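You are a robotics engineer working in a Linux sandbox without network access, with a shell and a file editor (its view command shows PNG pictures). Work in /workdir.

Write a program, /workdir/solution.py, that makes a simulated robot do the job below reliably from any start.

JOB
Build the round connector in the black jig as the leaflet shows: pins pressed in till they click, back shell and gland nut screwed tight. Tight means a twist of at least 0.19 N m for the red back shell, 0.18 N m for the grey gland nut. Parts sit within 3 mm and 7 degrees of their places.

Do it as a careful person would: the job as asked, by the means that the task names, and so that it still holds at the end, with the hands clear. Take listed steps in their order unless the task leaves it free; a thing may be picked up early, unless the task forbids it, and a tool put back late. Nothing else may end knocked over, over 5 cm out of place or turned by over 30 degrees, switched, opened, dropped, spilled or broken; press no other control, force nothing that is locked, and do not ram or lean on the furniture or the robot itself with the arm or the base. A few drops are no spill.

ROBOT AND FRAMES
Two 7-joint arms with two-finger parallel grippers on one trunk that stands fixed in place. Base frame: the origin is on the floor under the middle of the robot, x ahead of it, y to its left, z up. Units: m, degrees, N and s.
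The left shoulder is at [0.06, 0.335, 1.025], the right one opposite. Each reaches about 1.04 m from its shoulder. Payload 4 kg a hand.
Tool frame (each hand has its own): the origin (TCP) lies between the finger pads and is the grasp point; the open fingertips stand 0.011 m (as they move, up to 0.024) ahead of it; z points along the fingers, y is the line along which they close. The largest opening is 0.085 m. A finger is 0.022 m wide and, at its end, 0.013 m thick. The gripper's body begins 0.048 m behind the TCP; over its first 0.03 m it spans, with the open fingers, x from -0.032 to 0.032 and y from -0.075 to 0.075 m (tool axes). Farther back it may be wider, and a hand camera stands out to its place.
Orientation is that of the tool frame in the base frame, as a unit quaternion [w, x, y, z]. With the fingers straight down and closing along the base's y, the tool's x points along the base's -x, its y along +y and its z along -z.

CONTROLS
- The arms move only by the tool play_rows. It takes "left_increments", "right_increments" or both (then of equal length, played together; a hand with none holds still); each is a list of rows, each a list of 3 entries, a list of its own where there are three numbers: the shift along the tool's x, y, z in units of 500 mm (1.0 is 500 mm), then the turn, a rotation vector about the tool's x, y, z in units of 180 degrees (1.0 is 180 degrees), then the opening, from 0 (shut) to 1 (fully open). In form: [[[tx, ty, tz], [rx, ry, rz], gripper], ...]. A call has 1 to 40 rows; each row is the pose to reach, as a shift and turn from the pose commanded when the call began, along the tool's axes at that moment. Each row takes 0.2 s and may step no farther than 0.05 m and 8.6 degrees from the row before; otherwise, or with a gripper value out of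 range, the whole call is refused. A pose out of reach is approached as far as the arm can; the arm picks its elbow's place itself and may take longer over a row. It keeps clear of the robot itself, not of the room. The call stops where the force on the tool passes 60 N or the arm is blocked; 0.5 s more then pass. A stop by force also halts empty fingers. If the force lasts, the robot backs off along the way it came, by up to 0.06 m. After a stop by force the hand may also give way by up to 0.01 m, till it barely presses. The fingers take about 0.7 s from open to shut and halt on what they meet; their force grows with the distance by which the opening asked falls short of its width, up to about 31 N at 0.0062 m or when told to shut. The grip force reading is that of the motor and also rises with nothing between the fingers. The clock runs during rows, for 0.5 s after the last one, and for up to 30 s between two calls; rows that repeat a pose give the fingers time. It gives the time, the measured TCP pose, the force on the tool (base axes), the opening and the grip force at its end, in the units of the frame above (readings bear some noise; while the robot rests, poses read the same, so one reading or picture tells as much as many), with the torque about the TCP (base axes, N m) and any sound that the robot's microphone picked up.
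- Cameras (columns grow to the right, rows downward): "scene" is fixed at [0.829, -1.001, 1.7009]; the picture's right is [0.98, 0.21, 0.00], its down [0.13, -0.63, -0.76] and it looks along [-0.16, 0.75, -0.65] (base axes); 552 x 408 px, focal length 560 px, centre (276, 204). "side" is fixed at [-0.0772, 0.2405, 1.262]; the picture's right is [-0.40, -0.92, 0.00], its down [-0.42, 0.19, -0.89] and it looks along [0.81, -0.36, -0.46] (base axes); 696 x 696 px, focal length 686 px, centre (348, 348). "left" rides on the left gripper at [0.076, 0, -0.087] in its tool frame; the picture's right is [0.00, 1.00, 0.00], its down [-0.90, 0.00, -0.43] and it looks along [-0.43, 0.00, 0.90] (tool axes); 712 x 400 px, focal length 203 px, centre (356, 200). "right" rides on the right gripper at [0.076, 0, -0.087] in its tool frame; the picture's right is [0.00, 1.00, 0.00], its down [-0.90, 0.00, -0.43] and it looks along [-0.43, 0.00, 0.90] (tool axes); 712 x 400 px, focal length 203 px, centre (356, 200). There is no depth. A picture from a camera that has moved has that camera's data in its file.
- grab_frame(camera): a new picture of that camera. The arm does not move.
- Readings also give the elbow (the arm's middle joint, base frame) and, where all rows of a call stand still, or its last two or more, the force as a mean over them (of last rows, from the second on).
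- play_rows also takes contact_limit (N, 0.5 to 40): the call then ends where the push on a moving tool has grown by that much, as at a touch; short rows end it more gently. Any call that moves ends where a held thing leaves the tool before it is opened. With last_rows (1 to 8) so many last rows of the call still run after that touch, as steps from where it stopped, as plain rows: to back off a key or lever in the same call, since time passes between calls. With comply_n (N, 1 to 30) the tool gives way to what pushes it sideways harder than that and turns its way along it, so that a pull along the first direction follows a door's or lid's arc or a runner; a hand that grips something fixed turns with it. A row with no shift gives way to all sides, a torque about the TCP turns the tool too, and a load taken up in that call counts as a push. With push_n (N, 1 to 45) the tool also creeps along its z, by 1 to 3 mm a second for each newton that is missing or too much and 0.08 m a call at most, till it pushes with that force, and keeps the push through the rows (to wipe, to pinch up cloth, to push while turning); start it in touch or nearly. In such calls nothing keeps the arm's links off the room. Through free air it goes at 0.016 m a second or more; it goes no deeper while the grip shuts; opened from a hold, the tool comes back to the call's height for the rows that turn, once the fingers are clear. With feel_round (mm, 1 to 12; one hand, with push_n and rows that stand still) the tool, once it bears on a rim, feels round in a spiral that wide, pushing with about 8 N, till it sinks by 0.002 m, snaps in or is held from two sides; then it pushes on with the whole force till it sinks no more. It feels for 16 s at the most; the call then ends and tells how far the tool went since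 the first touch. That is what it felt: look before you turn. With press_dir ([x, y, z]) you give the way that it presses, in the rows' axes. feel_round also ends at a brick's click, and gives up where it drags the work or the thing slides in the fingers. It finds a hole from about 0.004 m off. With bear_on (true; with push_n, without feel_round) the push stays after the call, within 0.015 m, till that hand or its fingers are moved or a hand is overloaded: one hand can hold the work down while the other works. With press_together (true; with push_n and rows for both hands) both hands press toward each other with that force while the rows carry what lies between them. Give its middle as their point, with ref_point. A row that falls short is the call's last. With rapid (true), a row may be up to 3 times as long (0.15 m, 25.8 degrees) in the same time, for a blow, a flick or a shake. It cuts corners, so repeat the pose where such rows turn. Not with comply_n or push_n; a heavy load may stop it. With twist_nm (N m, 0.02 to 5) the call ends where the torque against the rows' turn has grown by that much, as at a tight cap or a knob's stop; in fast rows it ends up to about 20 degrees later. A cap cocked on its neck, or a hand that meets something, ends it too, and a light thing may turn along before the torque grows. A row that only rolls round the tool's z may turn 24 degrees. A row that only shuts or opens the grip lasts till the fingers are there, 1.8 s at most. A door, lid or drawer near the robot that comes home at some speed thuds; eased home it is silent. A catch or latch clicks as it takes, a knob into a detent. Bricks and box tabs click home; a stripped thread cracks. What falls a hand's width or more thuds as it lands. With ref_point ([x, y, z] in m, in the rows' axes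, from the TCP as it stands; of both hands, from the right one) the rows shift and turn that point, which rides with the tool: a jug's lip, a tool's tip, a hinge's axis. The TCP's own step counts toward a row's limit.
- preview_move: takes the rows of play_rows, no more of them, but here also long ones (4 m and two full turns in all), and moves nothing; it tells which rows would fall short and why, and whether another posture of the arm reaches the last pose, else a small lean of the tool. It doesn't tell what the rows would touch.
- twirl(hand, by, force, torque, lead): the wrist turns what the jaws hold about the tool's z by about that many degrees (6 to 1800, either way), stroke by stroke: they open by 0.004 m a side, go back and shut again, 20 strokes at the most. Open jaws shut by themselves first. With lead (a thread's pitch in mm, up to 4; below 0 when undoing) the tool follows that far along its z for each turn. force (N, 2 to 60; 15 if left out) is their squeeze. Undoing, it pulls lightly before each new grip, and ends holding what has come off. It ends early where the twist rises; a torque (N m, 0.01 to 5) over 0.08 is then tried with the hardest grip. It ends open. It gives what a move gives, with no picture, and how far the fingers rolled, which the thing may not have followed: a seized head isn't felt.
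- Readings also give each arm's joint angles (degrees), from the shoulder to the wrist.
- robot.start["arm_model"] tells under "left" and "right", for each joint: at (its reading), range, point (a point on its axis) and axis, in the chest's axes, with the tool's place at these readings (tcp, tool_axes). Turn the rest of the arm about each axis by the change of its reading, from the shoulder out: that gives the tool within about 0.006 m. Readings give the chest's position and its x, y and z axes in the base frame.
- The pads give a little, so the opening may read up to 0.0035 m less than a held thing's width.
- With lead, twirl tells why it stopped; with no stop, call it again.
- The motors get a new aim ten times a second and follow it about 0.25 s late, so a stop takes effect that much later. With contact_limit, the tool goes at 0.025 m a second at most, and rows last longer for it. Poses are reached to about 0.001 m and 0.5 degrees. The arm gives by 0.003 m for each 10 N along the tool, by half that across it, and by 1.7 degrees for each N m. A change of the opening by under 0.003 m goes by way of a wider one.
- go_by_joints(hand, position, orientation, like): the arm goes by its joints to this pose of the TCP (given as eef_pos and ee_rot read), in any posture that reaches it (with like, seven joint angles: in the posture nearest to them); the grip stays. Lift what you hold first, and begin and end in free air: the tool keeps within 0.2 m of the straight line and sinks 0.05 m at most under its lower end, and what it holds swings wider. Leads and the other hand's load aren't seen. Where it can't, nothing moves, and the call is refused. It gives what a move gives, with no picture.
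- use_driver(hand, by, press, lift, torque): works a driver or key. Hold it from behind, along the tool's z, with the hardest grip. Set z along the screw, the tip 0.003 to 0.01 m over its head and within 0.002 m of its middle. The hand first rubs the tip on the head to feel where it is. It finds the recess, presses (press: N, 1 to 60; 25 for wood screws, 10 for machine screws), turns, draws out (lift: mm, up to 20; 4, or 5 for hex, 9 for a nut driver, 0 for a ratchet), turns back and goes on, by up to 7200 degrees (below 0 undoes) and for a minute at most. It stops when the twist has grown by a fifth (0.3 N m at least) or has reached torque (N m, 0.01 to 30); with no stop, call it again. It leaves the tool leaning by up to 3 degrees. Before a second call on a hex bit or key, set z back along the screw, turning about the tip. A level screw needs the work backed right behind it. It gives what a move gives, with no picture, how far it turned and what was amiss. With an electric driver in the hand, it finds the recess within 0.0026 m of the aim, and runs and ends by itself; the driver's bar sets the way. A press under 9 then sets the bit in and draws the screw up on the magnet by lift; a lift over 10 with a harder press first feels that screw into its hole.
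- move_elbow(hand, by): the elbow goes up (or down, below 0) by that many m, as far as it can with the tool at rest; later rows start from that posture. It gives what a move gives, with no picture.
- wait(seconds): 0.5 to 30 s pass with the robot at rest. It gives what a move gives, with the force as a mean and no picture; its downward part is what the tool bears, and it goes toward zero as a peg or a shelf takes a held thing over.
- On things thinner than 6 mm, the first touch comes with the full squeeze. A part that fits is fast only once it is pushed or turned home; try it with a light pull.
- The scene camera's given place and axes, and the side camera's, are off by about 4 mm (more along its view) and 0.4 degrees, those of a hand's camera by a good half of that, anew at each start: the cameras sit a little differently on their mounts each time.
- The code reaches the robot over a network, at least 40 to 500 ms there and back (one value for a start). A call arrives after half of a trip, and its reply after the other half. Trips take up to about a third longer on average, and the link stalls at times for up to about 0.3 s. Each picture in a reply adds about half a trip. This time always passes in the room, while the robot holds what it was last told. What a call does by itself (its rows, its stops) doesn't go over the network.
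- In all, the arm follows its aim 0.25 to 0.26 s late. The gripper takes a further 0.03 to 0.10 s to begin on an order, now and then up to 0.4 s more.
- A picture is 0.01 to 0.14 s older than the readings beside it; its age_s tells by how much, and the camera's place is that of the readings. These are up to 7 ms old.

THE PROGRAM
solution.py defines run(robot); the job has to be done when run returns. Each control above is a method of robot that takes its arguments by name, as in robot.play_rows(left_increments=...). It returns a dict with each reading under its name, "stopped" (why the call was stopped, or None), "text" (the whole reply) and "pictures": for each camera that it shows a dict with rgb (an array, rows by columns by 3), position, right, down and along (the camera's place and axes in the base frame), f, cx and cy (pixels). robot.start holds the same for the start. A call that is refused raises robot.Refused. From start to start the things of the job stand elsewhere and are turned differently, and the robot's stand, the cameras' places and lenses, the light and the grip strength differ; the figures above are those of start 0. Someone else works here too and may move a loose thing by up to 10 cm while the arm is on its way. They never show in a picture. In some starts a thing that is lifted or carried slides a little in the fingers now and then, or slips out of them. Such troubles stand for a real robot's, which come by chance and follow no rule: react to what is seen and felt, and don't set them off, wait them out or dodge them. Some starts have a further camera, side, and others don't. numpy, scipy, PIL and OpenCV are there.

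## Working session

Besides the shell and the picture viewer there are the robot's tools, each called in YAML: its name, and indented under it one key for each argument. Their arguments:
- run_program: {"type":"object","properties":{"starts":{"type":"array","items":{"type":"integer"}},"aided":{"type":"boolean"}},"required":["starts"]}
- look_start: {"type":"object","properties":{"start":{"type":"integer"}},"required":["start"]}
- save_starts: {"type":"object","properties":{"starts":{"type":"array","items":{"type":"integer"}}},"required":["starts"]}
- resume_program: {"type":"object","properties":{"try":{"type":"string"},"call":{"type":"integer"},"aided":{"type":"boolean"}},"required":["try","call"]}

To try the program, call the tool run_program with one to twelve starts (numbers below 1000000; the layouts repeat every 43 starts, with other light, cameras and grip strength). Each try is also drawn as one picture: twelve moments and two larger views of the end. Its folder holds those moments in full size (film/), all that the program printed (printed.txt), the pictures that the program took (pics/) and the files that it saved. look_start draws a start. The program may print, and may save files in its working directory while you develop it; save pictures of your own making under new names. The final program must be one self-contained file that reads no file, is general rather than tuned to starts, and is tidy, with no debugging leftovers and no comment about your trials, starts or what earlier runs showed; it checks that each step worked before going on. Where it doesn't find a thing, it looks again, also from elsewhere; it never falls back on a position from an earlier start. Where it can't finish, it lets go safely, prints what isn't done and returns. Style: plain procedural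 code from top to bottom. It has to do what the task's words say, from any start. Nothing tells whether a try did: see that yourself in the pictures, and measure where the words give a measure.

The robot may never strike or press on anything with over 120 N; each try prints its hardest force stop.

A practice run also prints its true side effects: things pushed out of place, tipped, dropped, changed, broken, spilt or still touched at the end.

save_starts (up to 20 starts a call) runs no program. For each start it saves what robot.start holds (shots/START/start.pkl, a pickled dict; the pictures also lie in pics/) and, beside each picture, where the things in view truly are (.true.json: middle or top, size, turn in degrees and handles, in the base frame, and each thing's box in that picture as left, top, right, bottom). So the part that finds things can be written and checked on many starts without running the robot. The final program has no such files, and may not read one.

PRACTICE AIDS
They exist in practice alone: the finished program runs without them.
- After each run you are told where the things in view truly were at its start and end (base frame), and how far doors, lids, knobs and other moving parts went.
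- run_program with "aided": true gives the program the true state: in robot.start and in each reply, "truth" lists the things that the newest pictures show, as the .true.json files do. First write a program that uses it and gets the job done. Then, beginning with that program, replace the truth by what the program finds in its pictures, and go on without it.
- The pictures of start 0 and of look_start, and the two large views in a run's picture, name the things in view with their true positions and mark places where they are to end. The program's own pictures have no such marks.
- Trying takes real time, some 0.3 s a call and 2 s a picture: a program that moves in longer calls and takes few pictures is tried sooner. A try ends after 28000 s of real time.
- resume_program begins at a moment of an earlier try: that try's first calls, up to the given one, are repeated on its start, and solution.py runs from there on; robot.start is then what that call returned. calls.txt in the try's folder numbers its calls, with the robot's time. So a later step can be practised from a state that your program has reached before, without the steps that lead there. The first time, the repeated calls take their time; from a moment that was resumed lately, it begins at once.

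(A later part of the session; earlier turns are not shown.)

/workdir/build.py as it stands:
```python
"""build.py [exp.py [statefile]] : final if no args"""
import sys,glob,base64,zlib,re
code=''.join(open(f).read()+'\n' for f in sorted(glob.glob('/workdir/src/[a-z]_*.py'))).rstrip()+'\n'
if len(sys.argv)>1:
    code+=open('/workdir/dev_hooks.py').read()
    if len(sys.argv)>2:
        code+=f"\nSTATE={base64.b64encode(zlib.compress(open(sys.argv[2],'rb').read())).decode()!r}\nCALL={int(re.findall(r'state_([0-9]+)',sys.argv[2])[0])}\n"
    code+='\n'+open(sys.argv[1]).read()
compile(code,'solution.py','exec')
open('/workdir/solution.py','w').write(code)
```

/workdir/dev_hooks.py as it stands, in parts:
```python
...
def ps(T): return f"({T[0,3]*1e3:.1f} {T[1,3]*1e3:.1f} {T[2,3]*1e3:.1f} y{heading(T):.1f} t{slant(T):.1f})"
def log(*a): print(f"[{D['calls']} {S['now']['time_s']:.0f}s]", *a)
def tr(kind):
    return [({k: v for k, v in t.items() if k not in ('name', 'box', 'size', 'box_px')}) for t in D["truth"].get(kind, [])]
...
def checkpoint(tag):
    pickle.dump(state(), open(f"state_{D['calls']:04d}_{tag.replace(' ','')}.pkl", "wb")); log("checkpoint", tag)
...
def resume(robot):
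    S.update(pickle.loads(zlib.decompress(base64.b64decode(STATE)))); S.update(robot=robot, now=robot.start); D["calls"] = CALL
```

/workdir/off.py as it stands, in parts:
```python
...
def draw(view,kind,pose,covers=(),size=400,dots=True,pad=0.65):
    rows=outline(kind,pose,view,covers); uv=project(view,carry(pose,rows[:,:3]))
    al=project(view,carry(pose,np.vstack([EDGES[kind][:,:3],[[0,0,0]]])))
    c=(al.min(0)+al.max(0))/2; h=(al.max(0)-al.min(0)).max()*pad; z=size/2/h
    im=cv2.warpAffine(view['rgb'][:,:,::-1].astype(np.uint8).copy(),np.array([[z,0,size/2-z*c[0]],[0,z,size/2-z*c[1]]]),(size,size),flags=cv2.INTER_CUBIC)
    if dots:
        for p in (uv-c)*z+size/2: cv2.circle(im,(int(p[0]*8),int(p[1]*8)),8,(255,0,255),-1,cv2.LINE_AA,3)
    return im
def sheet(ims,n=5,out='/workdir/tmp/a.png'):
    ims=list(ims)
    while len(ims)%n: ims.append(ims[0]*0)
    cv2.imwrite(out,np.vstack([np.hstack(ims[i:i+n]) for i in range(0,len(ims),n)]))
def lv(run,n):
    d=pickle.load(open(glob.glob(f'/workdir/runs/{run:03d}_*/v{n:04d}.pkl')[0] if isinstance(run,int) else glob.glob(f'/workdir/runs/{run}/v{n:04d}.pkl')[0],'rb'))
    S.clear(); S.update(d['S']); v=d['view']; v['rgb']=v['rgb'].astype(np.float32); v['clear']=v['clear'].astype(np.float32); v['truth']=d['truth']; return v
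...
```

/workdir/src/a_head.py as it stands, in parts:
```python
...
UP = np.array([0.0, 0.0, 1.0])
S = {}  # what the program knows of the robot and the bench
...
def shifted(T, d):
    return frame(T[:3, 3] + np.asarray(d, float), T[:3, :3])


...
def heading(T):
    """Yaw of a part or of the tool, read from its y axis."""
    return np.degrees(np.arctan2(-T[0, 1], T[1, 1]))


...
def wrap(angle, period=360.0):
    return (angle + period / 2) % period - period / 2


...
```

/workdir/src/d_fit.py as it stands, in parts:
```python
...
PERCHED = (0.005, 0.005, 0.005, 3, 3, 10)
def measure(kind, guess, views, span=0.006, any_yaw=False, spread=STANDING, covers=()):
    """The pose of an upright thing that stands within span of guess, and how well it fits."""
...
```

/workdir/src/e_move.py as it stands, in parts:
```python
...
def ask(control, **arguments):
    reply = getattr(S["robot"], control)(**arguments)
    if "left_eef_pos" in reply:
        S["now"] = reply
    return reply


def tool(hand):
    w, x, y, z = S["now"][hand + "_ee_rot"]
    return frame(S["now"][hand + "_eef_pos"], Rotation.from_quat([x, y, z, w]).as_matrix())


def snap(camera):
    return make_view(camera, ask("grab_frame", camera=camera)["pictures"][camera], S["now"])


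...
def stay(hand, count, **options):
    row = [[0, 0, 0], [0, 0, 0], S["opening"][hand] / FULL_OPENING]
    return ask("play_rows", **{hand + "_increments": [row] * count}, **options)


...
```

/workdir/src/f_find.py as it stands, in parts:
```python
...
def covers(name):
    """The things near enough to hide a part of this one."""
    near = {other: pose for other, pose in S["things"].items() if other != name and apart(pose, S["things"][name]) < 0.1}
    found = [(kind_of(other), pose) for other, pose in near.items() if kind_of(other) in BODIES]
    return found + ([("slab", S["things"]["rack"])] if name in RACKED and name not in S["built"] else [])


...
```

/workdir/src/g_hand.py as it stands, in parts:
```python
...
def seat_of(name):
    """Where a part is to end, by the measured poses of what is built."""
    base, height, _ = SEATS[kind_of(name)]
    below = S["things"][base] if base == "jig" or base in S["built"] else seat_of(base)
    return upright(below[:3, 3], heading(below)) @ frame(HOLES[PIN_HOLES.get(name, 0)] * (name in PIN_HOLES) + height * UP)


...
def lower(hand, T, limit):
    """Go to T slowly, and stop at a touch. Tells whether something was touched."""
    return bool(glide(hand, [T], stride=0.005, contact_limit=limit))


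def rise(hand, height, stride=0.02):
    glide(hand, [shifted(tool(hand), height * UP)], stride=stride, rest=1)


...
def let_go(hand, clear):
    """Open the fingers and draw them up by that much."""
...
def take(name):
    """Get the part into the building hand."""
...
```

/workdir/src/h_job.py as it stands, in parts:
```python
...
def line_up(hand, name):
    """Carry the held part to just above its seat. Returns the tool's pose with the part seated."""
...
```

```bash
cd /workdir; cat runs/011_start4/printed.txt | cut -c1-700 | grep -v "^left\|^chest"
```

```text
[270 470s] twirl {'fingers rolled': '180.0', 'strokes': '3'} [-0.4, -1.2, -0.3] w 0.0715
[270 470s] {'by': 180, 'lead': 2, 'torque': 0.25} (607.5 -98.6 817.9 y150.1 t0.7) [0.01, 0.0, 0.03] -41.4
[271 470s] [{'centre': [0.608, -0.099, 0.813], 'yaw': -104.0, 'tilt': 0, 'foot_top_z': [0.775, 0.851]}]
time_s: 470.5
right_eef_pos: [0.6075, -0.0986, 0.8179]
right_ee_rot: [0.0, 0.966, -0.258, 0.006]
right_contact_force: [-0.4, -1.2, -0.3]
right_mean force: [0.04, 0.09, 0.02]
right_wrist_torque: [0.01, 0.0, 0.03]
right_width: 0.0715
right_grasp_force: 0.1
right_joint angles: [32.7, 51.1, 19.3, 71.9, -17.0, 59.2, -41.4]
right_elbow: [0.3429, -0.155, 1.2871]
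fingers rolled: 180.0
strokes: 3
[272 492s] twirl {'fingers rolled': '240.0', 'strokes': '3'} [0.1, -0.6, 0.1] w 0.0715
[272 492s] {'by': 240, 'lead': 2, 'torque': 0.25} (607.1 -98.7 817.2 y89.8 t0.5) [-0.03, 0.0, -0.03] -96.8
[273 492s] [{'centre': [0.608, -0.099, 0.812], 'yaw': 16.0, 'tilt': 0, 'foot_top_z': [0.774, 0.85]}]
[274 512s] twirl {'fingers rolled': '240.0', 'strokes': '2'} [0.3, 0.9, -0.1] w 0.0715
[274 512s] {'by': 240, 'lead': 2, 'torque': 0.25} (607.4 -98.4 816.9 y29.7 t0.3) [0.01, -0.01, -0.01] -151.1
[275 512s] [{'centre': [0.608, -0.099, 0.811], 'yaw': 136.0, 'tilt': 0, 'foot_top_z': [0.773, 0.849]}]
[276 542s] twirl {'fingers rolled': '240.0', 'strokes': '3'} [0.2, -0.6, -0.7] w 0.0715
[276 542s] {'by': 240, 'lead': 2, 'torque': 0.25} (608.2 -98.7 816.6 y149.7 t0.7) [0.0, 0.01, -0.02] -48.2
[277 542s] [{'centre': [0.608, -0.099, 0.809], 'yaw': -104.0, 'tilt': 0, 'foot_top_z': [0.771, 0.847]}]
[278 570s] twirl {'stopped': 'the twist at the wrist rose to the torque asked for', 'fingers rolled': '161.0', 'strokes': '4'} [-0.6, -0.2, 0.7] w 0.0715
[278 570s] {'by': 240, 'lead': 2, 'torque': 0.25} (608.1 -98.7 816.4 y-146.6 t1.0) [-0.02, 0.0, 0.02] 5.5
[279 570s] [{'centre': [0.608, -0.099, 0.808], 'yaw': 79.0, 'tilt': 0, 'foot_top_z': [0.77, 0.846]}]
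[280 582s] twirl {'stopped': 'the twist at the wrist rose to the torque asked for', 'fingers rolled': '2.0', 'strokes': '2'} [0.3, -0.7, -0.7] w 0.0715
[280 582s] {'by': 240, 'lead': 2, 'torque': 0.25} (608.3 -98.9 817.0 y-154.3 t0.7) [-0.01, 0.04, -0.03] -0.5
[281 582s] [{'centre': [0.608, -0.099, 0.808], 'yaw': 77.0, 'tilt': 0, 'foot_top_z': [0.77, 0.846]}]
[281 582s] checkpoint end
```

```bash
cd /workdir; cat > exp.py <<'EOF'
def tw(hand,name,**k):
    r=ask('twirl',hand=hand,**k)
    log(k,ps(tool(hand)),r[hand+'_wrist_torque'],r[hand+'_joint angles'][6]); snap(hand); log(tr(name))
    return r
def run(robot):
    resume(robot)
    hand=S['builder']
    S['held']=None; S['things']['back']=seat_of('back'); S['built'].append('back'); S['opening'][hand]=0.073
    rise(hand,0.07)
    v=snap(hand); p,q=measure('back',S['things']['back'],[v],0.003,spread=PERCHED,covers=covers('back')); log('measured',ps(p),q)
    for name in ('seal','ring','nut'):
        checkpoint(name)
        take(name)
        T=line_up(hand,name)
        checkpoint(name+'_lined')
        lower(hand,shifted(T,-0.015*UP),4)
        part=tool(hand)@S['held']['pose']; log('stop at',ps(part),'seat',ps(seat_of(name)))
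        r=stay(hand,6,push_n=10); part=tool(hand)@S['held']['pose']; log('pushed',ps(part),r[hand+'_contact_force'])
        if name=='nut': break
        let_go(hand,0.035)
        v=snap(hand); p,q=measure(name,S['things'][name],[v],0.003,spread=PERCHED,covers=covers(name)); log('measured',ps(p),q,tr(name))
        S['built'].append(name)
    snap(hand); log(tr('nut'))
    checkpoint('nuton')
    for k in range(5):
        r=tw(hand,'nut',by=360,lead=2,torque=0.25)
        if r['stopped']: break
    checkpoint('end')
EOF
python build.py exp.py runs/011_start4/state_0281_end.pkl; cat > show.sh <<'EOF'
#!/bin/bash
sed -e "s/, 'stopped in row [0-9]* ([a-z]* hand)': \"[^\"]*\"//" -e "s/the force on the tool changed by as muc\?/TOUCH/" runs/$1*/printed.txt | cut -c1-${2:-330} | grep -v "checkpoint\|^left\|^chest"
EOF
chmod +x show.sh
```

```text
(no output)
```

resume_program:
  try: "011_start4"
  call: 281
  aided: true

```text
start 4: the program ran to its end; ended at 818 s after 90 calls; force stops 0; side effects: none; picture: runs/012_start4/film.png
truly, at the start (base frame, m): flanged shell middle [0.7, -0.061, 0.759], turned 9.0 degrees; orange insert middle [0.459, -0.075, 0.753], turned 151.0 degrees; white pin spacer middle [0.517, -0.167, 0.746], turned 125.0 degrees; black rubber seal middle [0.695, -0.208, 0.751], turned -112.0 degrees; yellow clamp ring middle [0.612, -0.212, 0.746], turned 95.0 degrees; green earth pin middle [0.5, 0.056, 0.777], turned -15.0 degrees; brass pin middle [0.434, 0.073, 0.778], turned -15.0 degrees; brass pin middle [0.467, 0.064, 0.778], turned -15.0 degrees; brass pin middle [0.533, 0.047, 0.778], turned -15.0 degrees; brass pin middle [0.566, 0.038, 0.778], turned -15.0 degrees; red back shell middle [0.774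, -0.322, 0.778], turned 61.0 degrees; grey gland nut middle [0.786, -0.143, 0.753], turned -115.0 degrees; pin rack middle [0.5, 0.056, 0.765], turned -15.0 degrees; leaflet middle [0.797, 0.065, 0.873], turned -45.0 degrees
truly, at the end (base frame, m): flanged shell middle [0.608, -0.099, 0.763], turned -44.0 degrees; black rubber seal middle [0.608, -0.099, 0.845], turned -97.0 degrees; yellow clamp ring middle [0.608, -0.098, 0.852], turned 110.0 degrees; red back shell middle [0.608, -0.099, 0.808], turned 78.0 degrees; grey gland nut middle [0.608, -0.099, 0.849], turned -110.0 degrees; pin rack middle [0.5, 0.056, 0.765], turned -15.0 degrees; leaflet middle [0.797, 0.065, 0.873], turned -45.0 degrees; door middle [0.334, 0.829, 0.999], turned to 0.0 degrees (shut 0.0, open 100.0); door lever middle [0.538, 0.625, 1.021], turned to -0.0 degrees (shut 0.0, open 40.0)
truly, parts that move: door turns from 0 (shut) to 100 (open) degrees: 0 at the start, 0 to 0 on the way, 0 at the end; door lever turns from 0 (shut) to 40 (open) degrees: -0 at the start, -0 to -0 on the way, -0 at the end
 row 4 (right hand)': "the force on the tool changed by as much as was asked; the commanded pose now lies on the row's line, as far along as the tool got"} [-0.9, 0.5, -0.1] w 0.0408
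[342 676s] choose nut right (699.4 -229.6 767.7 y-150.0 t0.0) False
[344 678s] look_for nut True (699.6 -229.4 739.3 y-0.0 t0.0) q 0.7
[344 678s] choose nut right (699.6 -229.4 767.7 y-150.0 t0.0) False
[352 690s] picked nut [ 0.    0.03 27.61] axis [-0.08 -0.14]
[353 690s] held nut q 0.49 [-0.14  0.01 27.34] axis [ 0.04 -0.14] w 0.0409
[355 694s] held nut q 0.56 [-0.24 -0.05 27.29] axis [ 0.23 -0.15] w 0.0409
[360 701s] checkpoint nut_lined
[361 703s] play_rows {'stopped': 'stopped in row 6 (right hand): the force on the tool changed by as muc', 'stopped in row 6 (right hand)': "the force on the tool changed by as much as was asked; the commanded pose now lies on the row's line, as far along as the tool got"} [0.0, -0.3, -0.2] w 0.0409
[361 703s] stop at (608.6 -98.5 844.6 y15.5 t0.3) seat (608.0 -98.9 833.3 y-44.9 t0.0)
[362 705s] pushed (608.1 -99.0 839.9 y15.5 t0.1) [-5.7, -1.1, 10.5]
[363 705s] [{'centre': [0.609, -0.099, 0.853], 'yaw': -99.0, 'tilt': 0, 'foot_top_z': [0.84, 0.867]}]
[363 705s] checkpoint nuton
[364 729s] twirl {'fingers rolled': '360.0', 'strokes': '3'} [-0.8, -0.5, 1.1] w 0.0606
[364 729s] {'by': 360, 'lead': 2, 'torque': 0.25} (607.8 -97.8 865.8 y45.3 t0.6) [-0.01, 0.04, 0.01] -140.0
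[365 729s] [{'centre': [0.608, -0.099, 0.852], 'yaw': -98.0, 'tilt': 0, 'foot_top_z': [0.839, 0.865]}]
[366 762s] twirl {'fingers rolled': '360.0', 'strokes': '3'} [0.4, -0.9, -0.1] w 0.0604
[366 762s] {'by': 360, 'lead': 2, 'torque': 0.25} (607.7 -98.7 864.9 y45.2 t1.0) [0.0, -0.02, -0.04] -140.0
[367 762s] [{'centre': [0.608, -0.099, 0.85], 'yaw': -97.0, 'tilt': 0, 'foot_top_z': [0.837, 0.864]}]
[368 795s] twirl {'fingers rolled': '360.0', 'strokes': '3'} [-0.4, 0.7, 0.2] w 0.0604
[368 795s] {'by': 360, 'lead': 2, 'torque': 0.25} (606.8 -97.9 864.2 y44.9 t1.4) [0.0, -0.01, 0.0] -141.1
[369 795s] [{'centre': [0.608, -0.099, 0.849], 'yaw': -95.0, 'tilt': 0, 'foot_top_z': [0.836, 0.862]}]
[370 818s] twirl {'stopped': 'the twist at the wrist rose to the torque asked for', 'fingers rolled': '11.0', 'strokes': '2'} [-0.3, 0.0, 0.1] w 0.0598
[370 818s] {'by': 360, 'lead': 2, 'torque': 0.25} (607.2 -98.8 864.6 y-153.3 t1.4) [-0.03, -0.02, -0.02] -0.3
[371 818s] [{'centre': [0.608, -0.099, 0.849], 'yaw': -110.0, 'tilt': 0, 'foot_top_z': [0.836, 0.862]}]
[371 818s] checkpoint end
```

```bash
cd /workdir; ./show.sh 012
```

```text
[283 585s] measured (607.5 -99.6 768.9 y-44.9 t0.4) 0.7746037410189014
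[283 585s] choose seal right (697.5 -207.5 777.4 y-165.0 t0.0) False
[285 589s] look_for seal True (695.0 -208.0 739.3 y-0.0 t0.0) q 0.79
[285 589s] choose seal right (695.0 -208.0 777.4 y-165.0 t0.0) False
[292 600s] picked seal [-0.25  0.04 38.61] axis [ 0.01 -0.11]
[293 600s] held seal q 0.68 [-0.96 -0.01 38.84] axis [ 0.33 -0.11] w 0.0215
[295 603s] held seal q 0.39 [-0.85 -0.04 38.93] axis [ 0.28 -0.1 ] w 0.0215
[301 612s] play_rows {'stopped': 'stopped in row 4 (right hand): TOUCH'} [0.3, -0.6, 0.0] w 0.0215
[301 612s] stop at (607.5 -99.1 843.1 y15.2 t0.1) seat (608.0 -98.9 833.3 y-44.9 t0.0)
[302 614s] pushed (608.1 -99.0 832.7 y15.2 t0.4) [-2.4, -2.0, 11.6]
[305 618s] measured (613.1 -95.5 835.0 y15.2 t0.3) 0.5930310876979913 [{'centre': [0.608, -0.098, 0.845], 'yaw': -97.0, 'tilt': 0, 'foot_top_z': [0.834, 0.856]}]
[305 618s] choose ring right (612.5 -212.5 765.4 y-135.0 t0.0) False
[307 622s] look_for ring True (611.8 -212.1 739.3 y-0.0 t0.0) q 0.89
[307 622s] choose ring right (611.8 -212.1 765.4 y-135.0 t0.0) False
[314 633s] picked ring [-0.25  0.01 26.21] axis [ 0.04 -0.11]
[315 633s] held ring q 0.75 [-0.52 -0.   26.32] axis [ 0.29 -0.11] w 0.0292
[317 636s] held ring q 0.66 [-0.54 -0.04 26.48] axis [ 0.66 -0.11] w 0.0292
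[323 645s] play_rows {'stopped': 'stopped in row 3 (right hand): TOUCH'} [0.4, -0.8, 0.9] w 0.0292
[323 645s] stop at (608.2 -100.6 854.7 y15.4 t0.2) seat (608.0 -98.9 845.3 y-44.9 t0.0)
[324 647s] pushed (608.5 -100.1 845.0 y15.6 t0.2) [-4.0, -2.4, 10.3]
[327 650s] measured (608.5 -100.3 844.7 y15.6 t0.4) 0.8021131230631529 [{'centre': [0.609, -0.1, 0.852], 'yaw': 108.0, 'tilt': 0, 'foot_top_z': [0.846, 0.858]}]
[327 650s] choose nut right (788.2 -143.5 769.3 y-150.0 t10.0) True
[329 654s] look_for nut True (785.3 -143.5 739.3 y-0.0 t0.0) q 0.74
[329 654s] choose nut right (783.5 -144.6 769.3 y-150.0 t10.0) True
[337 667s] picked nut [-3.68  0.04 30.53] axis [ 9.75 -0.23]
[338 667s] held nut q 0.38 [-3.92  0.05 30.05] axis [ 9.72 -0.21] w 0.0408
[340 672s] play_rows {'stopped': 'stopped in row 4 (right hand): TOUCH'} [-0.9, 0.5, -0.1] w 0.0408
[342 676s] choose nut right (699.4 -229.6 767.7 y-150.0 t0.0) False
[344 678s] look_for nut True (699.6 -229.4 739.3 y-0.0 t0.0) q 0.7
[344 678s] choose nut right (699.6 -229.4 767.7 y-150.0 t0.0) False
[352 690s] picked nut [ 0.    0.03 27.61] axis [-0.08 -0.14]
[353 690s] held nut q 0.49 [-0.14  0.01 27.34] axis [ 0.04 -0.14] w 0.0409
[355 694s] held nut q 0.56 [-0.24 -0.05 27.29] axis [ 0.23 -0.15] w 0.0409
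[361 703s] play_rows {'stopped': 'stopped in row 6 (right hand): TOUCH'} [0.0, -0.3, -0.2] w 0.0409
[361 703s] stop at (608.6 -98.5 844.6 y15.5 t0.3) seat (608.0 -98.9 833.3 y-44.9 t0.0)
[362 705s] pushed (608.1 -99.0 839.9 y15.5 t0.1) [-5.7, -1.1, 10.5]
[363 705s] [{'centre': [0.609, -0.099, 0.853], 'yaw': -99.0, 'tilt': 0, 'foot_top_z': [0.84, 0.867]}]
[364 729s] twirl {'fingers rolled': '360.0', 'strokes': '3'} [-0.8, -0.5, 1.1] w 0.0606
[364 729s] {'by': 360, 'lead': 2, 'torque': 0.25} (607.8 -97.8 865.8 y45.3 t0.6) [-0.01, 0.04, 0.01] -140.0
[365 729s] [{'centre': [0.608, -0.099, 0.852], 'yaw': -98.0, 'tilt': 0, 'foot_top_z': [0.839, 0.865]}]
[366 762s] twirl {'fingers rolled': '360.0', 'strokes': '3'} [0.4, -0.9, -0.1] w 0.0604
[366 762s] {'by': 360, 'lead': 2, 'torque': 0.25} (607.7 -98.7 864.9 y45.2 t1.0) [0.0, -0.02, -0.04] -140.0
[367 762s] [{'centre': [0.608, -0.099, 0.85], 'yaw': -97.0, 'tilt': 0, 'foot_top_z': [0.837, 0.864]}]
[368 795s] twirl {'fingers rolled': '360.0', 'strokes': '3'} [-0.4, 0.7, 0.2] w 0.0604
[368 795s] {'by': 360, 'lead': 2, 'torque': 0.25} (606.8 -97.9 864.2 y44.9 t1.4) [0.0, -0.01, 0.0] -141.1
[369 795s] [{'centre': [0.608, -0.099, 0.849], 'yaw': -95.0, 'tilt': 0, 'foot_top_z': [0.836, 0.862]}]
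[370 818s] twirl {'stopped': 'the twist at the wrist rose to the torque asked for', 'fingers rolled': '11.0', 'strokes': '2'} [-0.3, 0.0, 0.1] w 0.0598
[370 818s] {'by': 360, 'lead': 2, 'torque': 0.25} (607.2 -98.8 864.6 y-153.3 t1.4) [-0.03, -0.02, -0.02] -0.3
[371 818s] [{'centre': [0.608, -0.099, 0.849], 'yaw': -110.0, 'tilt': 0, 'foot_top_z': [0.836, 0.862]}]
```

View /workdir/runs/012_start4/film.png

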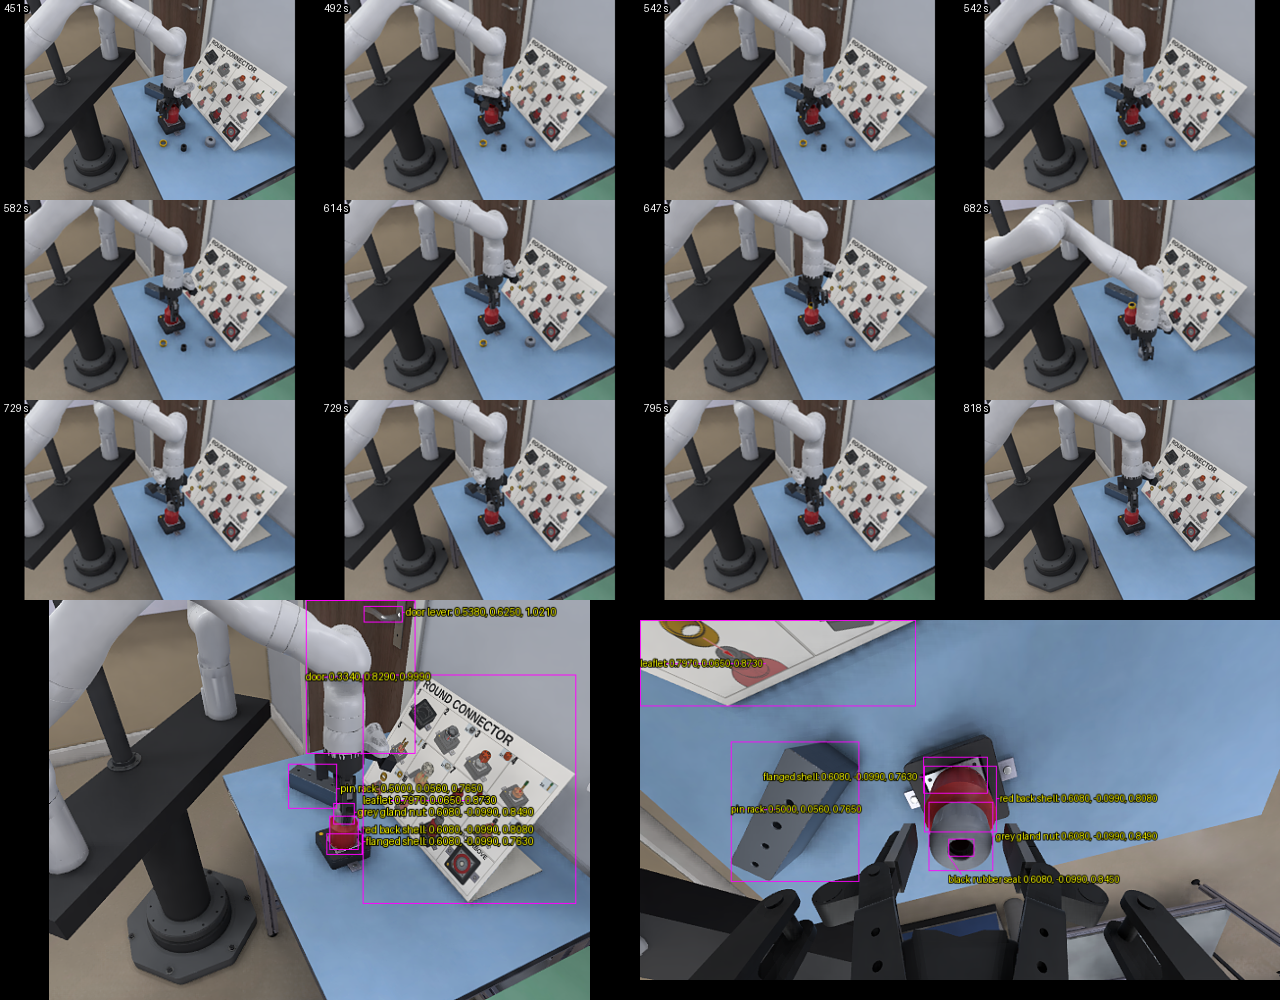

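```bash
cd /workdir; cat > t.py <<'EOF'
from off import *
O=[]
for n,name in [(283,'back'),(285,'seal'),(293,'seal'),(295,'seal'),(305,'seal'),(317,'ring'),(327,'ring'),(344,'nut'),(353,'nut'),(355,'nut'),(363,'nut'),(371,'nut')]:
    v=lv(12,n)
    p=v['tool']@S['held']['pose'] if S['held'] else S['things'][name]
    O.append(draw(v,name,p,pad=0.9,size=380))
sheet(O,4)
EOF
python t.py
```

```text
(no output)
```

View /workdir/tmp/a.png

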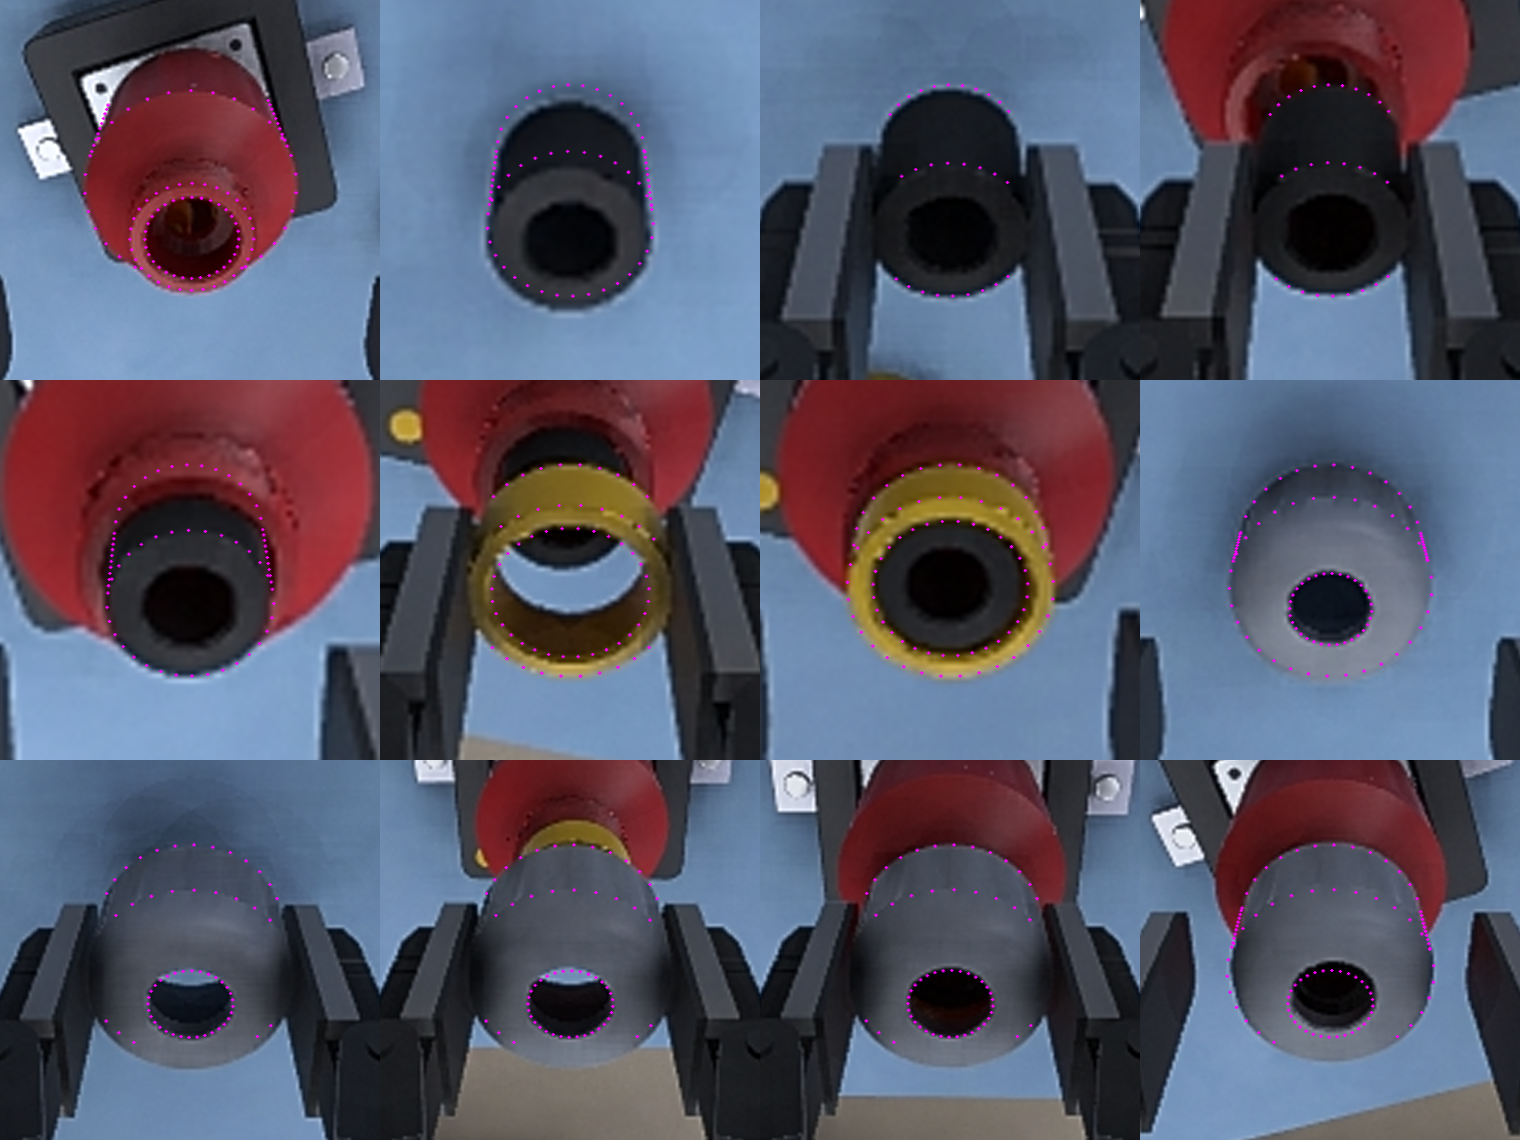

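```bash
cd /workdir; cat > exp.py <<'EOF'
def run(robot):
    resume(robot)
    hand=S['builder']
    S['opening'][hand]=0.0
    stay(hand,4); log(S['now'][hand+'_wrist_torque'],S['now'][hand+'_grasp_force'])
    y0=heading(tool(hand))
    for k in range(30):
        r=ask('play_rows',**{hand+'_increments':[[[0,0,0],[0,0,(2 if k<15 else 4)/180],0.0]]*2})
        log(k,round(wrap(y0-heading(tool(hand))),1),r[hand+'_wrist_torque'],r[hand+'_contact_force'])
    snap(hand); log(tr('nut'),tr('back'))
EOF
python build.py exp.py runs/012_start4/state_0371_end.pkl
```

```text
(no output)
```

resume_program:
  try: "012_start4"
  call: 371
  aided: true

```text
start 4: the program ran to its end; ended at 860 s after 32 calls; force stops 0; side effects: pc nut is still touched; picture: runs/013_start4/film.png
truly, at the start (base frame, m): flanged shell middle [0.7, -0.061, 0.759], turned 9.0 degrees; orange insert middle [0.459, -0.075, 0.753], turned 151.0 degrees; white pin spacer middle [0.517, -0.167, 0.746], turned 125.0 degrees; black rubber seal middle [0.695, -0.208, 0.751], turned -112.0 degrees; yellow clamp ring middle [0.612, -0.212, 0.746], turned 95.0 degrees; green earth pin middle [0.5, 0.056, 0.777], turned -15.0 degrees; brass pin middle [0.434, 0.073, 0.778], turned -15.0 degrees; brass pin middle [0.467, 0.064, 0.778], turned -15.0 degrees; brass pin middle [0.533, 0.047, 0.778], turned -15.0 degrees; brass pin middle [0.566, 0.038, 0.778], turned -15.0 degrees; red back shell middle [0.774, -0.322, 0.778], turned 61.0 degrees; grey gland nut middle [0.786, -0.143, 0.753], turned -115.0 degrees; pin rack middle [0.5, 0.056, 0.765], turned -15.0 degrees; leaflet middle [0.797, 0.065, 0.873], turned -45.0 degrees
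truly, at the end (base frame, m): flanged shell middle [0.608, -0.099, 0.763], turned -46.0 degrees; black rubber seal middle [0.608, -0.099, 0.845], turned -97.0 degrees; yellow clamp ring middle [0.608, -0.098, 0.852], turned 110.0 degrees; red back shell middle [0.608, -0.099, 0.808], turned 75.0 degrees; grey gland nut middle [0.608, -0.099, 0.849], turned -127.0 degrees; pin rack middle [0.5, 0.056, 0.765], turned -15.0 degrees; leaflet middle [0.797, 0.065, 0.873], turned -45.0 degrees; door middle [0.334, 0.829, 0.999], turned to 0.0 degrees (shut 0.0, open 100.0); door lever middle [0.538, 0.625, 1.021], turned to -0.0 degrees (shut 0.0, open 40.0)
truly, parts that move: door turns from 0 (shut) to 100 (open) degrees: 0 at the start, 0 to 0 on the way, 0 at the end; door lever turns from 0 (shut) to 40 (open) degrees: -0 at the start, -0 to -0 on the way, -0 at the end
[372 819s] [-0.02, -0.05, -0.01] 29.7
[373 820s] 0 1.8 [0.02, 0.03, 0.05] [0.1, -0.9, 0.5]
[374 822s] 1 3.3 [-0.01, -0.02, 0.34] [0.5, -0.1, -0.6]
[375 823s] 2 5.0 [0.04, 0.08, 0.4] [0.0, 0.3, 0.9]
[376 824s] 3 6.9 [0.02, 0.08, 0.46] [0.1, -0.2, 0.6]
[377 825s] 4 9.0 [0.0, 0.03, 0.54] [-0.6, 1.0, 0.8]
[378 827s] 5 10.9 [0.25, 0.11, 0.56] [-0.7, 0.6, 0.0]
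[379 828s] 6 12.7 [0.17, 0.15, 0.57] [-2.7, 0.3, -0.1]
[380 829s] 7 14.7 [-0.01, 0.12, 0.67] [-3.2, 0.5, 1.1]
[381 830s] 8 16.5 [0.04, 0.01, 0.73] [-0.4, -0.5, -0.6]
[382 832s] 9 18.3 [-0.01, 0.11, 0.77] [-3.5, -1.5, 1.5]
[383 833s] 10 20.8 [0.01, 0.0, 0.59] [-0.3, -1.1, -0.1]
[384 834s] 11 23.2 [0.01, 0.01, 0.49] [1.2, -1.6, -0.1]
[385 836s] 12 25.3 [0.03, -0.02, 0.48] [1.2, -0.9, -0.6]
[386 837s] 13 27.1 [0.05, 0.02, 0.49] [1.4, -1.4, 0.5]
[387 839s] 14 28.9 [0.0, 0.06, 0.41] [-1.1, -0.1, -0.7]
[388 840s] 15 33.5 [0.14, 0.0, 0.38] [-0.2, 1.1, -0.6]
[389 842s] 16 37.5 [0.17, -0.02, 0.22] [-0.2, 1.6, 0.6]
[390 843s] 17 41.4 [0.03, -0.01, 0.16] [-0.3, 0.1, 0.7]
[391 845s] 18 45.3 [-0.01, 0.05, 0.23] [1.5, 0.4, 0.9]
[392 846s] 19 49.0 [0.02, 0.02, 0.57] [0.8, 0.7, -0.3]
[393 847s] 20 52.9 [-0.02, 0.03, 0.51] [-1.3, 0.4, 2.8]
[394 849s] 21 57.0 [-0.04, -0.01, 0.51] [-0.9, 0.8, 2.3]
[395 850s] 22 61.0 [-0.01, 0.02, 0.42] [0.2, 1.9, 2.3]
[396 851s] 23 65.5 [0.02, -0.01, 0.31] [-0.1, 2.3, 1.0]
[397 853s] 24 69.6 [0.02, 0.0, 0.22] [1.0, 3.3, 1.1]
[398 854s] 25 73.9 [-0.03, 0.05, 0.08] [0.8, -0.2, 2.0]
[399 855s] 26 77.2 [0.0, 0.01, 0.43] [1.4, 1.6, 1.2]
[400 856s] 27 80.7 [0.04, -0.03, 0.64] [0.2, 1.7, -0.2]
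[401 858s] 28 84.9 [-0.02, 0.0, 0.53] [1.1, -0.1, 0.0]
[402 859s] 29 89.1 [-0.02, -0.03, 0.42] [0.6, 2.9, -0.3]
[403 859s] [{'centre': [0.608, -0.099, 0.849], 'yaw': -127.0, 'tilt': 0, 'foot_top_z': [0.836, 0.862]}] [{'centre': [0.608, -0.099, 0.808], 'yaw': 75.0, 'tilt': 0, 'foot_top_z': [0.77, 0.846]}]
```

```bash
cd /workdir; python build.py exp.py runs/011_start4/state_0281_end.pkl
```

```text
(no output)
```

resume_program:
  try: "011_start4"
  call: 281
  aided: true

```text
start 4: the program ran to its end; ended at 624 s after 32 calls; force stops 0; side effects: pc back is still touched; picture: runs/014_start4/film.png
truly, at the start (base frame, m): flanged shell middle [0.7, -0.061, 0.759], turned 9.0 degrees; orange insert middle [0.459, -0.075, 0.753], turned 151.0 degrees; white pin spacer middle [0.517, -0.167, 0.746], turned 125.0 degrees; black rubber seal middle [0.695, -0.208, 0.751], turned -112.0 degrees; yellow clamp ring middle [0.612, -0.212, 0.746], turned 95.0 degrees; green earth pin middle [0.5, 0.056, 0.777], turned -15.0 degrees; brass pin middle [0.434, 0.073, 0.778], turned -15.0 degrees; brass pin middle [0.467, 0.064, 0.778], turned -15.0 degrees; brass pin middle [0.533, 0.047, 0.778], turned -15.0 degrees; brass pin middle [0.566, 0.038, 0.778], turned -15.0 degrees; red back shell middle [0.774, -0.322, 0.778], turned 61.0 degrees; grey gland nut middle [0.786, -0.143, 0.753], turned -115.0 degrees; pin rack middle [0.5, 0.056, 0.765], turned -15.0 degrees; leaflet middle [0.797, 0.065, 0.873], turned -45.0 degrees
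truly, at the end (base frame, m): flanged shell middle [0.608, -0.099, 0.763], turned -46.0 degrees; black rubber seal middle [0.695, -0.208, 0.751], turned -112.0 degrees; yellow clamp ring middle [0.612, -0.212, 0.746], turned 95.0 degrees; red back shell middle [0.608, -0.099, 0.808], turned 75.0 degrees; grey gland nut middle [0.786, -0.143, 0.753], turned -115.0 degrees; pin rack middle [0.5, 0.056, 0.765], turned -15.0 degrees; leaflet middle [0.797, 0.065, 0.873], turned -45.0 degrees; door middle [0.334, 0.829, 0.999], turned to 0.0 degrees (shut 0.0, open 100.0); door lever middle [0.538, 0.625, 1.021], turned to -0.0 degrees (shut 0.0, open 40.0)
truly, parts that move: door turns from 0 (shut) to 100 (open) degrees: 0 at the start, 0 to 0 on the way, 0 at the end; door lever turns from 0 (shut) to 40 (open) degrees: -0 at the start, -0 to -0 on the way, -0 at the end
[282 585s] [0.0, 0.0, -0.04] 29.7
[283 586s] 0 2.0 [0.03, 0.0, 0.05] [-0.1, 0.4, 1.0]
[284 587s] 1 2.4 [-0.01, 0.0, 0.78] [2.6, -0.8, 1.4]
[285 589s] 2 4.6 [0.18, 0.22, 0.83] [0.5, -0.5, 0.0]
[286 590s] 3 6.7 [0.06, 0.03, 0.85] [3.2, 0.6, 0.9]
[287 591s] 4 8.8 [0.04, 0.03, 0.66] [2.1, -0.2, 0.2]
[288 592s] 5 10.7 [0.01, 0.07, 0.63] [0.6, -1.7, -1.3]
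[289 594s] 6 13.1 [0.22, 0.07, 0.56] [2.5, -1.4, -0.2]
[290 595s] 7 14.8 [-0.04, 0.04, 0.69] [0.8, -0.3, 0.3]
[291 596s] 8 17.1 [0.03, 0.01, 0.49] [1.7, -0.6, 0.0]
[292 598s] 9 19.3 [0.07, 0.05, 0.38] [-1.0, 1.8, 0.5]
[293 599s] 10 21.4 [0.22, 0.11, 0.34] [-1.3, 1.9, 0.4]
[294 600s] 11 23.7 [0.21, 0.09, 0.2] [0.7, 0.9, -0.3]
[295 602s] 12 25.8 [0.08, 0.01, 0.13] [0.6, -1.0, 3.1]
[296 603s] 13 27.3 [0.21, 0.1, 0.28] [0.5, 0.9, 2.3]
[297 604s] 14 28.6 [0.06, 0.1, 0.71] [0.2, -0.4, 2.9]
[298 605s] 15 32.5 [0.17, 0.02, 1.0] [1.9, -1.6, 2.2]
[299 607s] 16 36.8 [0.22, -0.06, 0.72] [1.6, -1.8, 2.3]
[300 608s] 17 40.8 [0.08, -0.05, 0.62] [1.2, -1.8, 0.6]
[301 609s] 18 45.0 [0.25, -0.07, 0.58] [2.8, -2.8, 0.1]
[302 610s] 19 49.7 [0.04, 0.04, 0.33] [-1.5, -2.3, 0.4]
[303 612s] 20 53.4 [0.06, -0.03, 0.25] [1.9, -1.4, 0.3]
[304 613s] 21 57.7 [0.1, -0.02, 0.32] [-1.1, -0.4, 0.2]
[305 614s] 22 60.3 [0.08, -0.04, 0.97] [0.5, -2.6, 2.1]
[306 616s] 23 64.6 [0.07, -0.02, 0.85] [0.6, -1.1, 0.3]
[307 617s] 24 68.6 [0.16, -0.07, 0.77] [2.0, -2.4, 0.5]
[308 618s] 25 72.9 [0.01, -0.02, 0.52] [1.5, 0.2, -0.1]
[309 620s] 26 77.2 [0.06, 0.15, 0.41] [-0.6, 1.7, 0.8]
[310 621s] 27 81.3 [0.04, -0.02, 0.34] [1.5, -0.1, 2.0]
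[311 622s] 28 85.5 [0.08, -0.08, 0.16] [1.7, 2.4, 2.5]
[312 623s] 29 88.7 [0.06, 0.0, 0.76] [2.7, 0.5, 2.5]
[313 623s] [{'centre': [0.786, -0.143, 0.753], 'yaw': -115.0, 'tilt': 0, 'foot_top_z': [0.74, 0.766]}] [{'centre': [0.608, -0.099, 0.808], 'yaw': 75.0, 'tilt': 0, 'foot_top_z': [0.77, 0.846]}]
```

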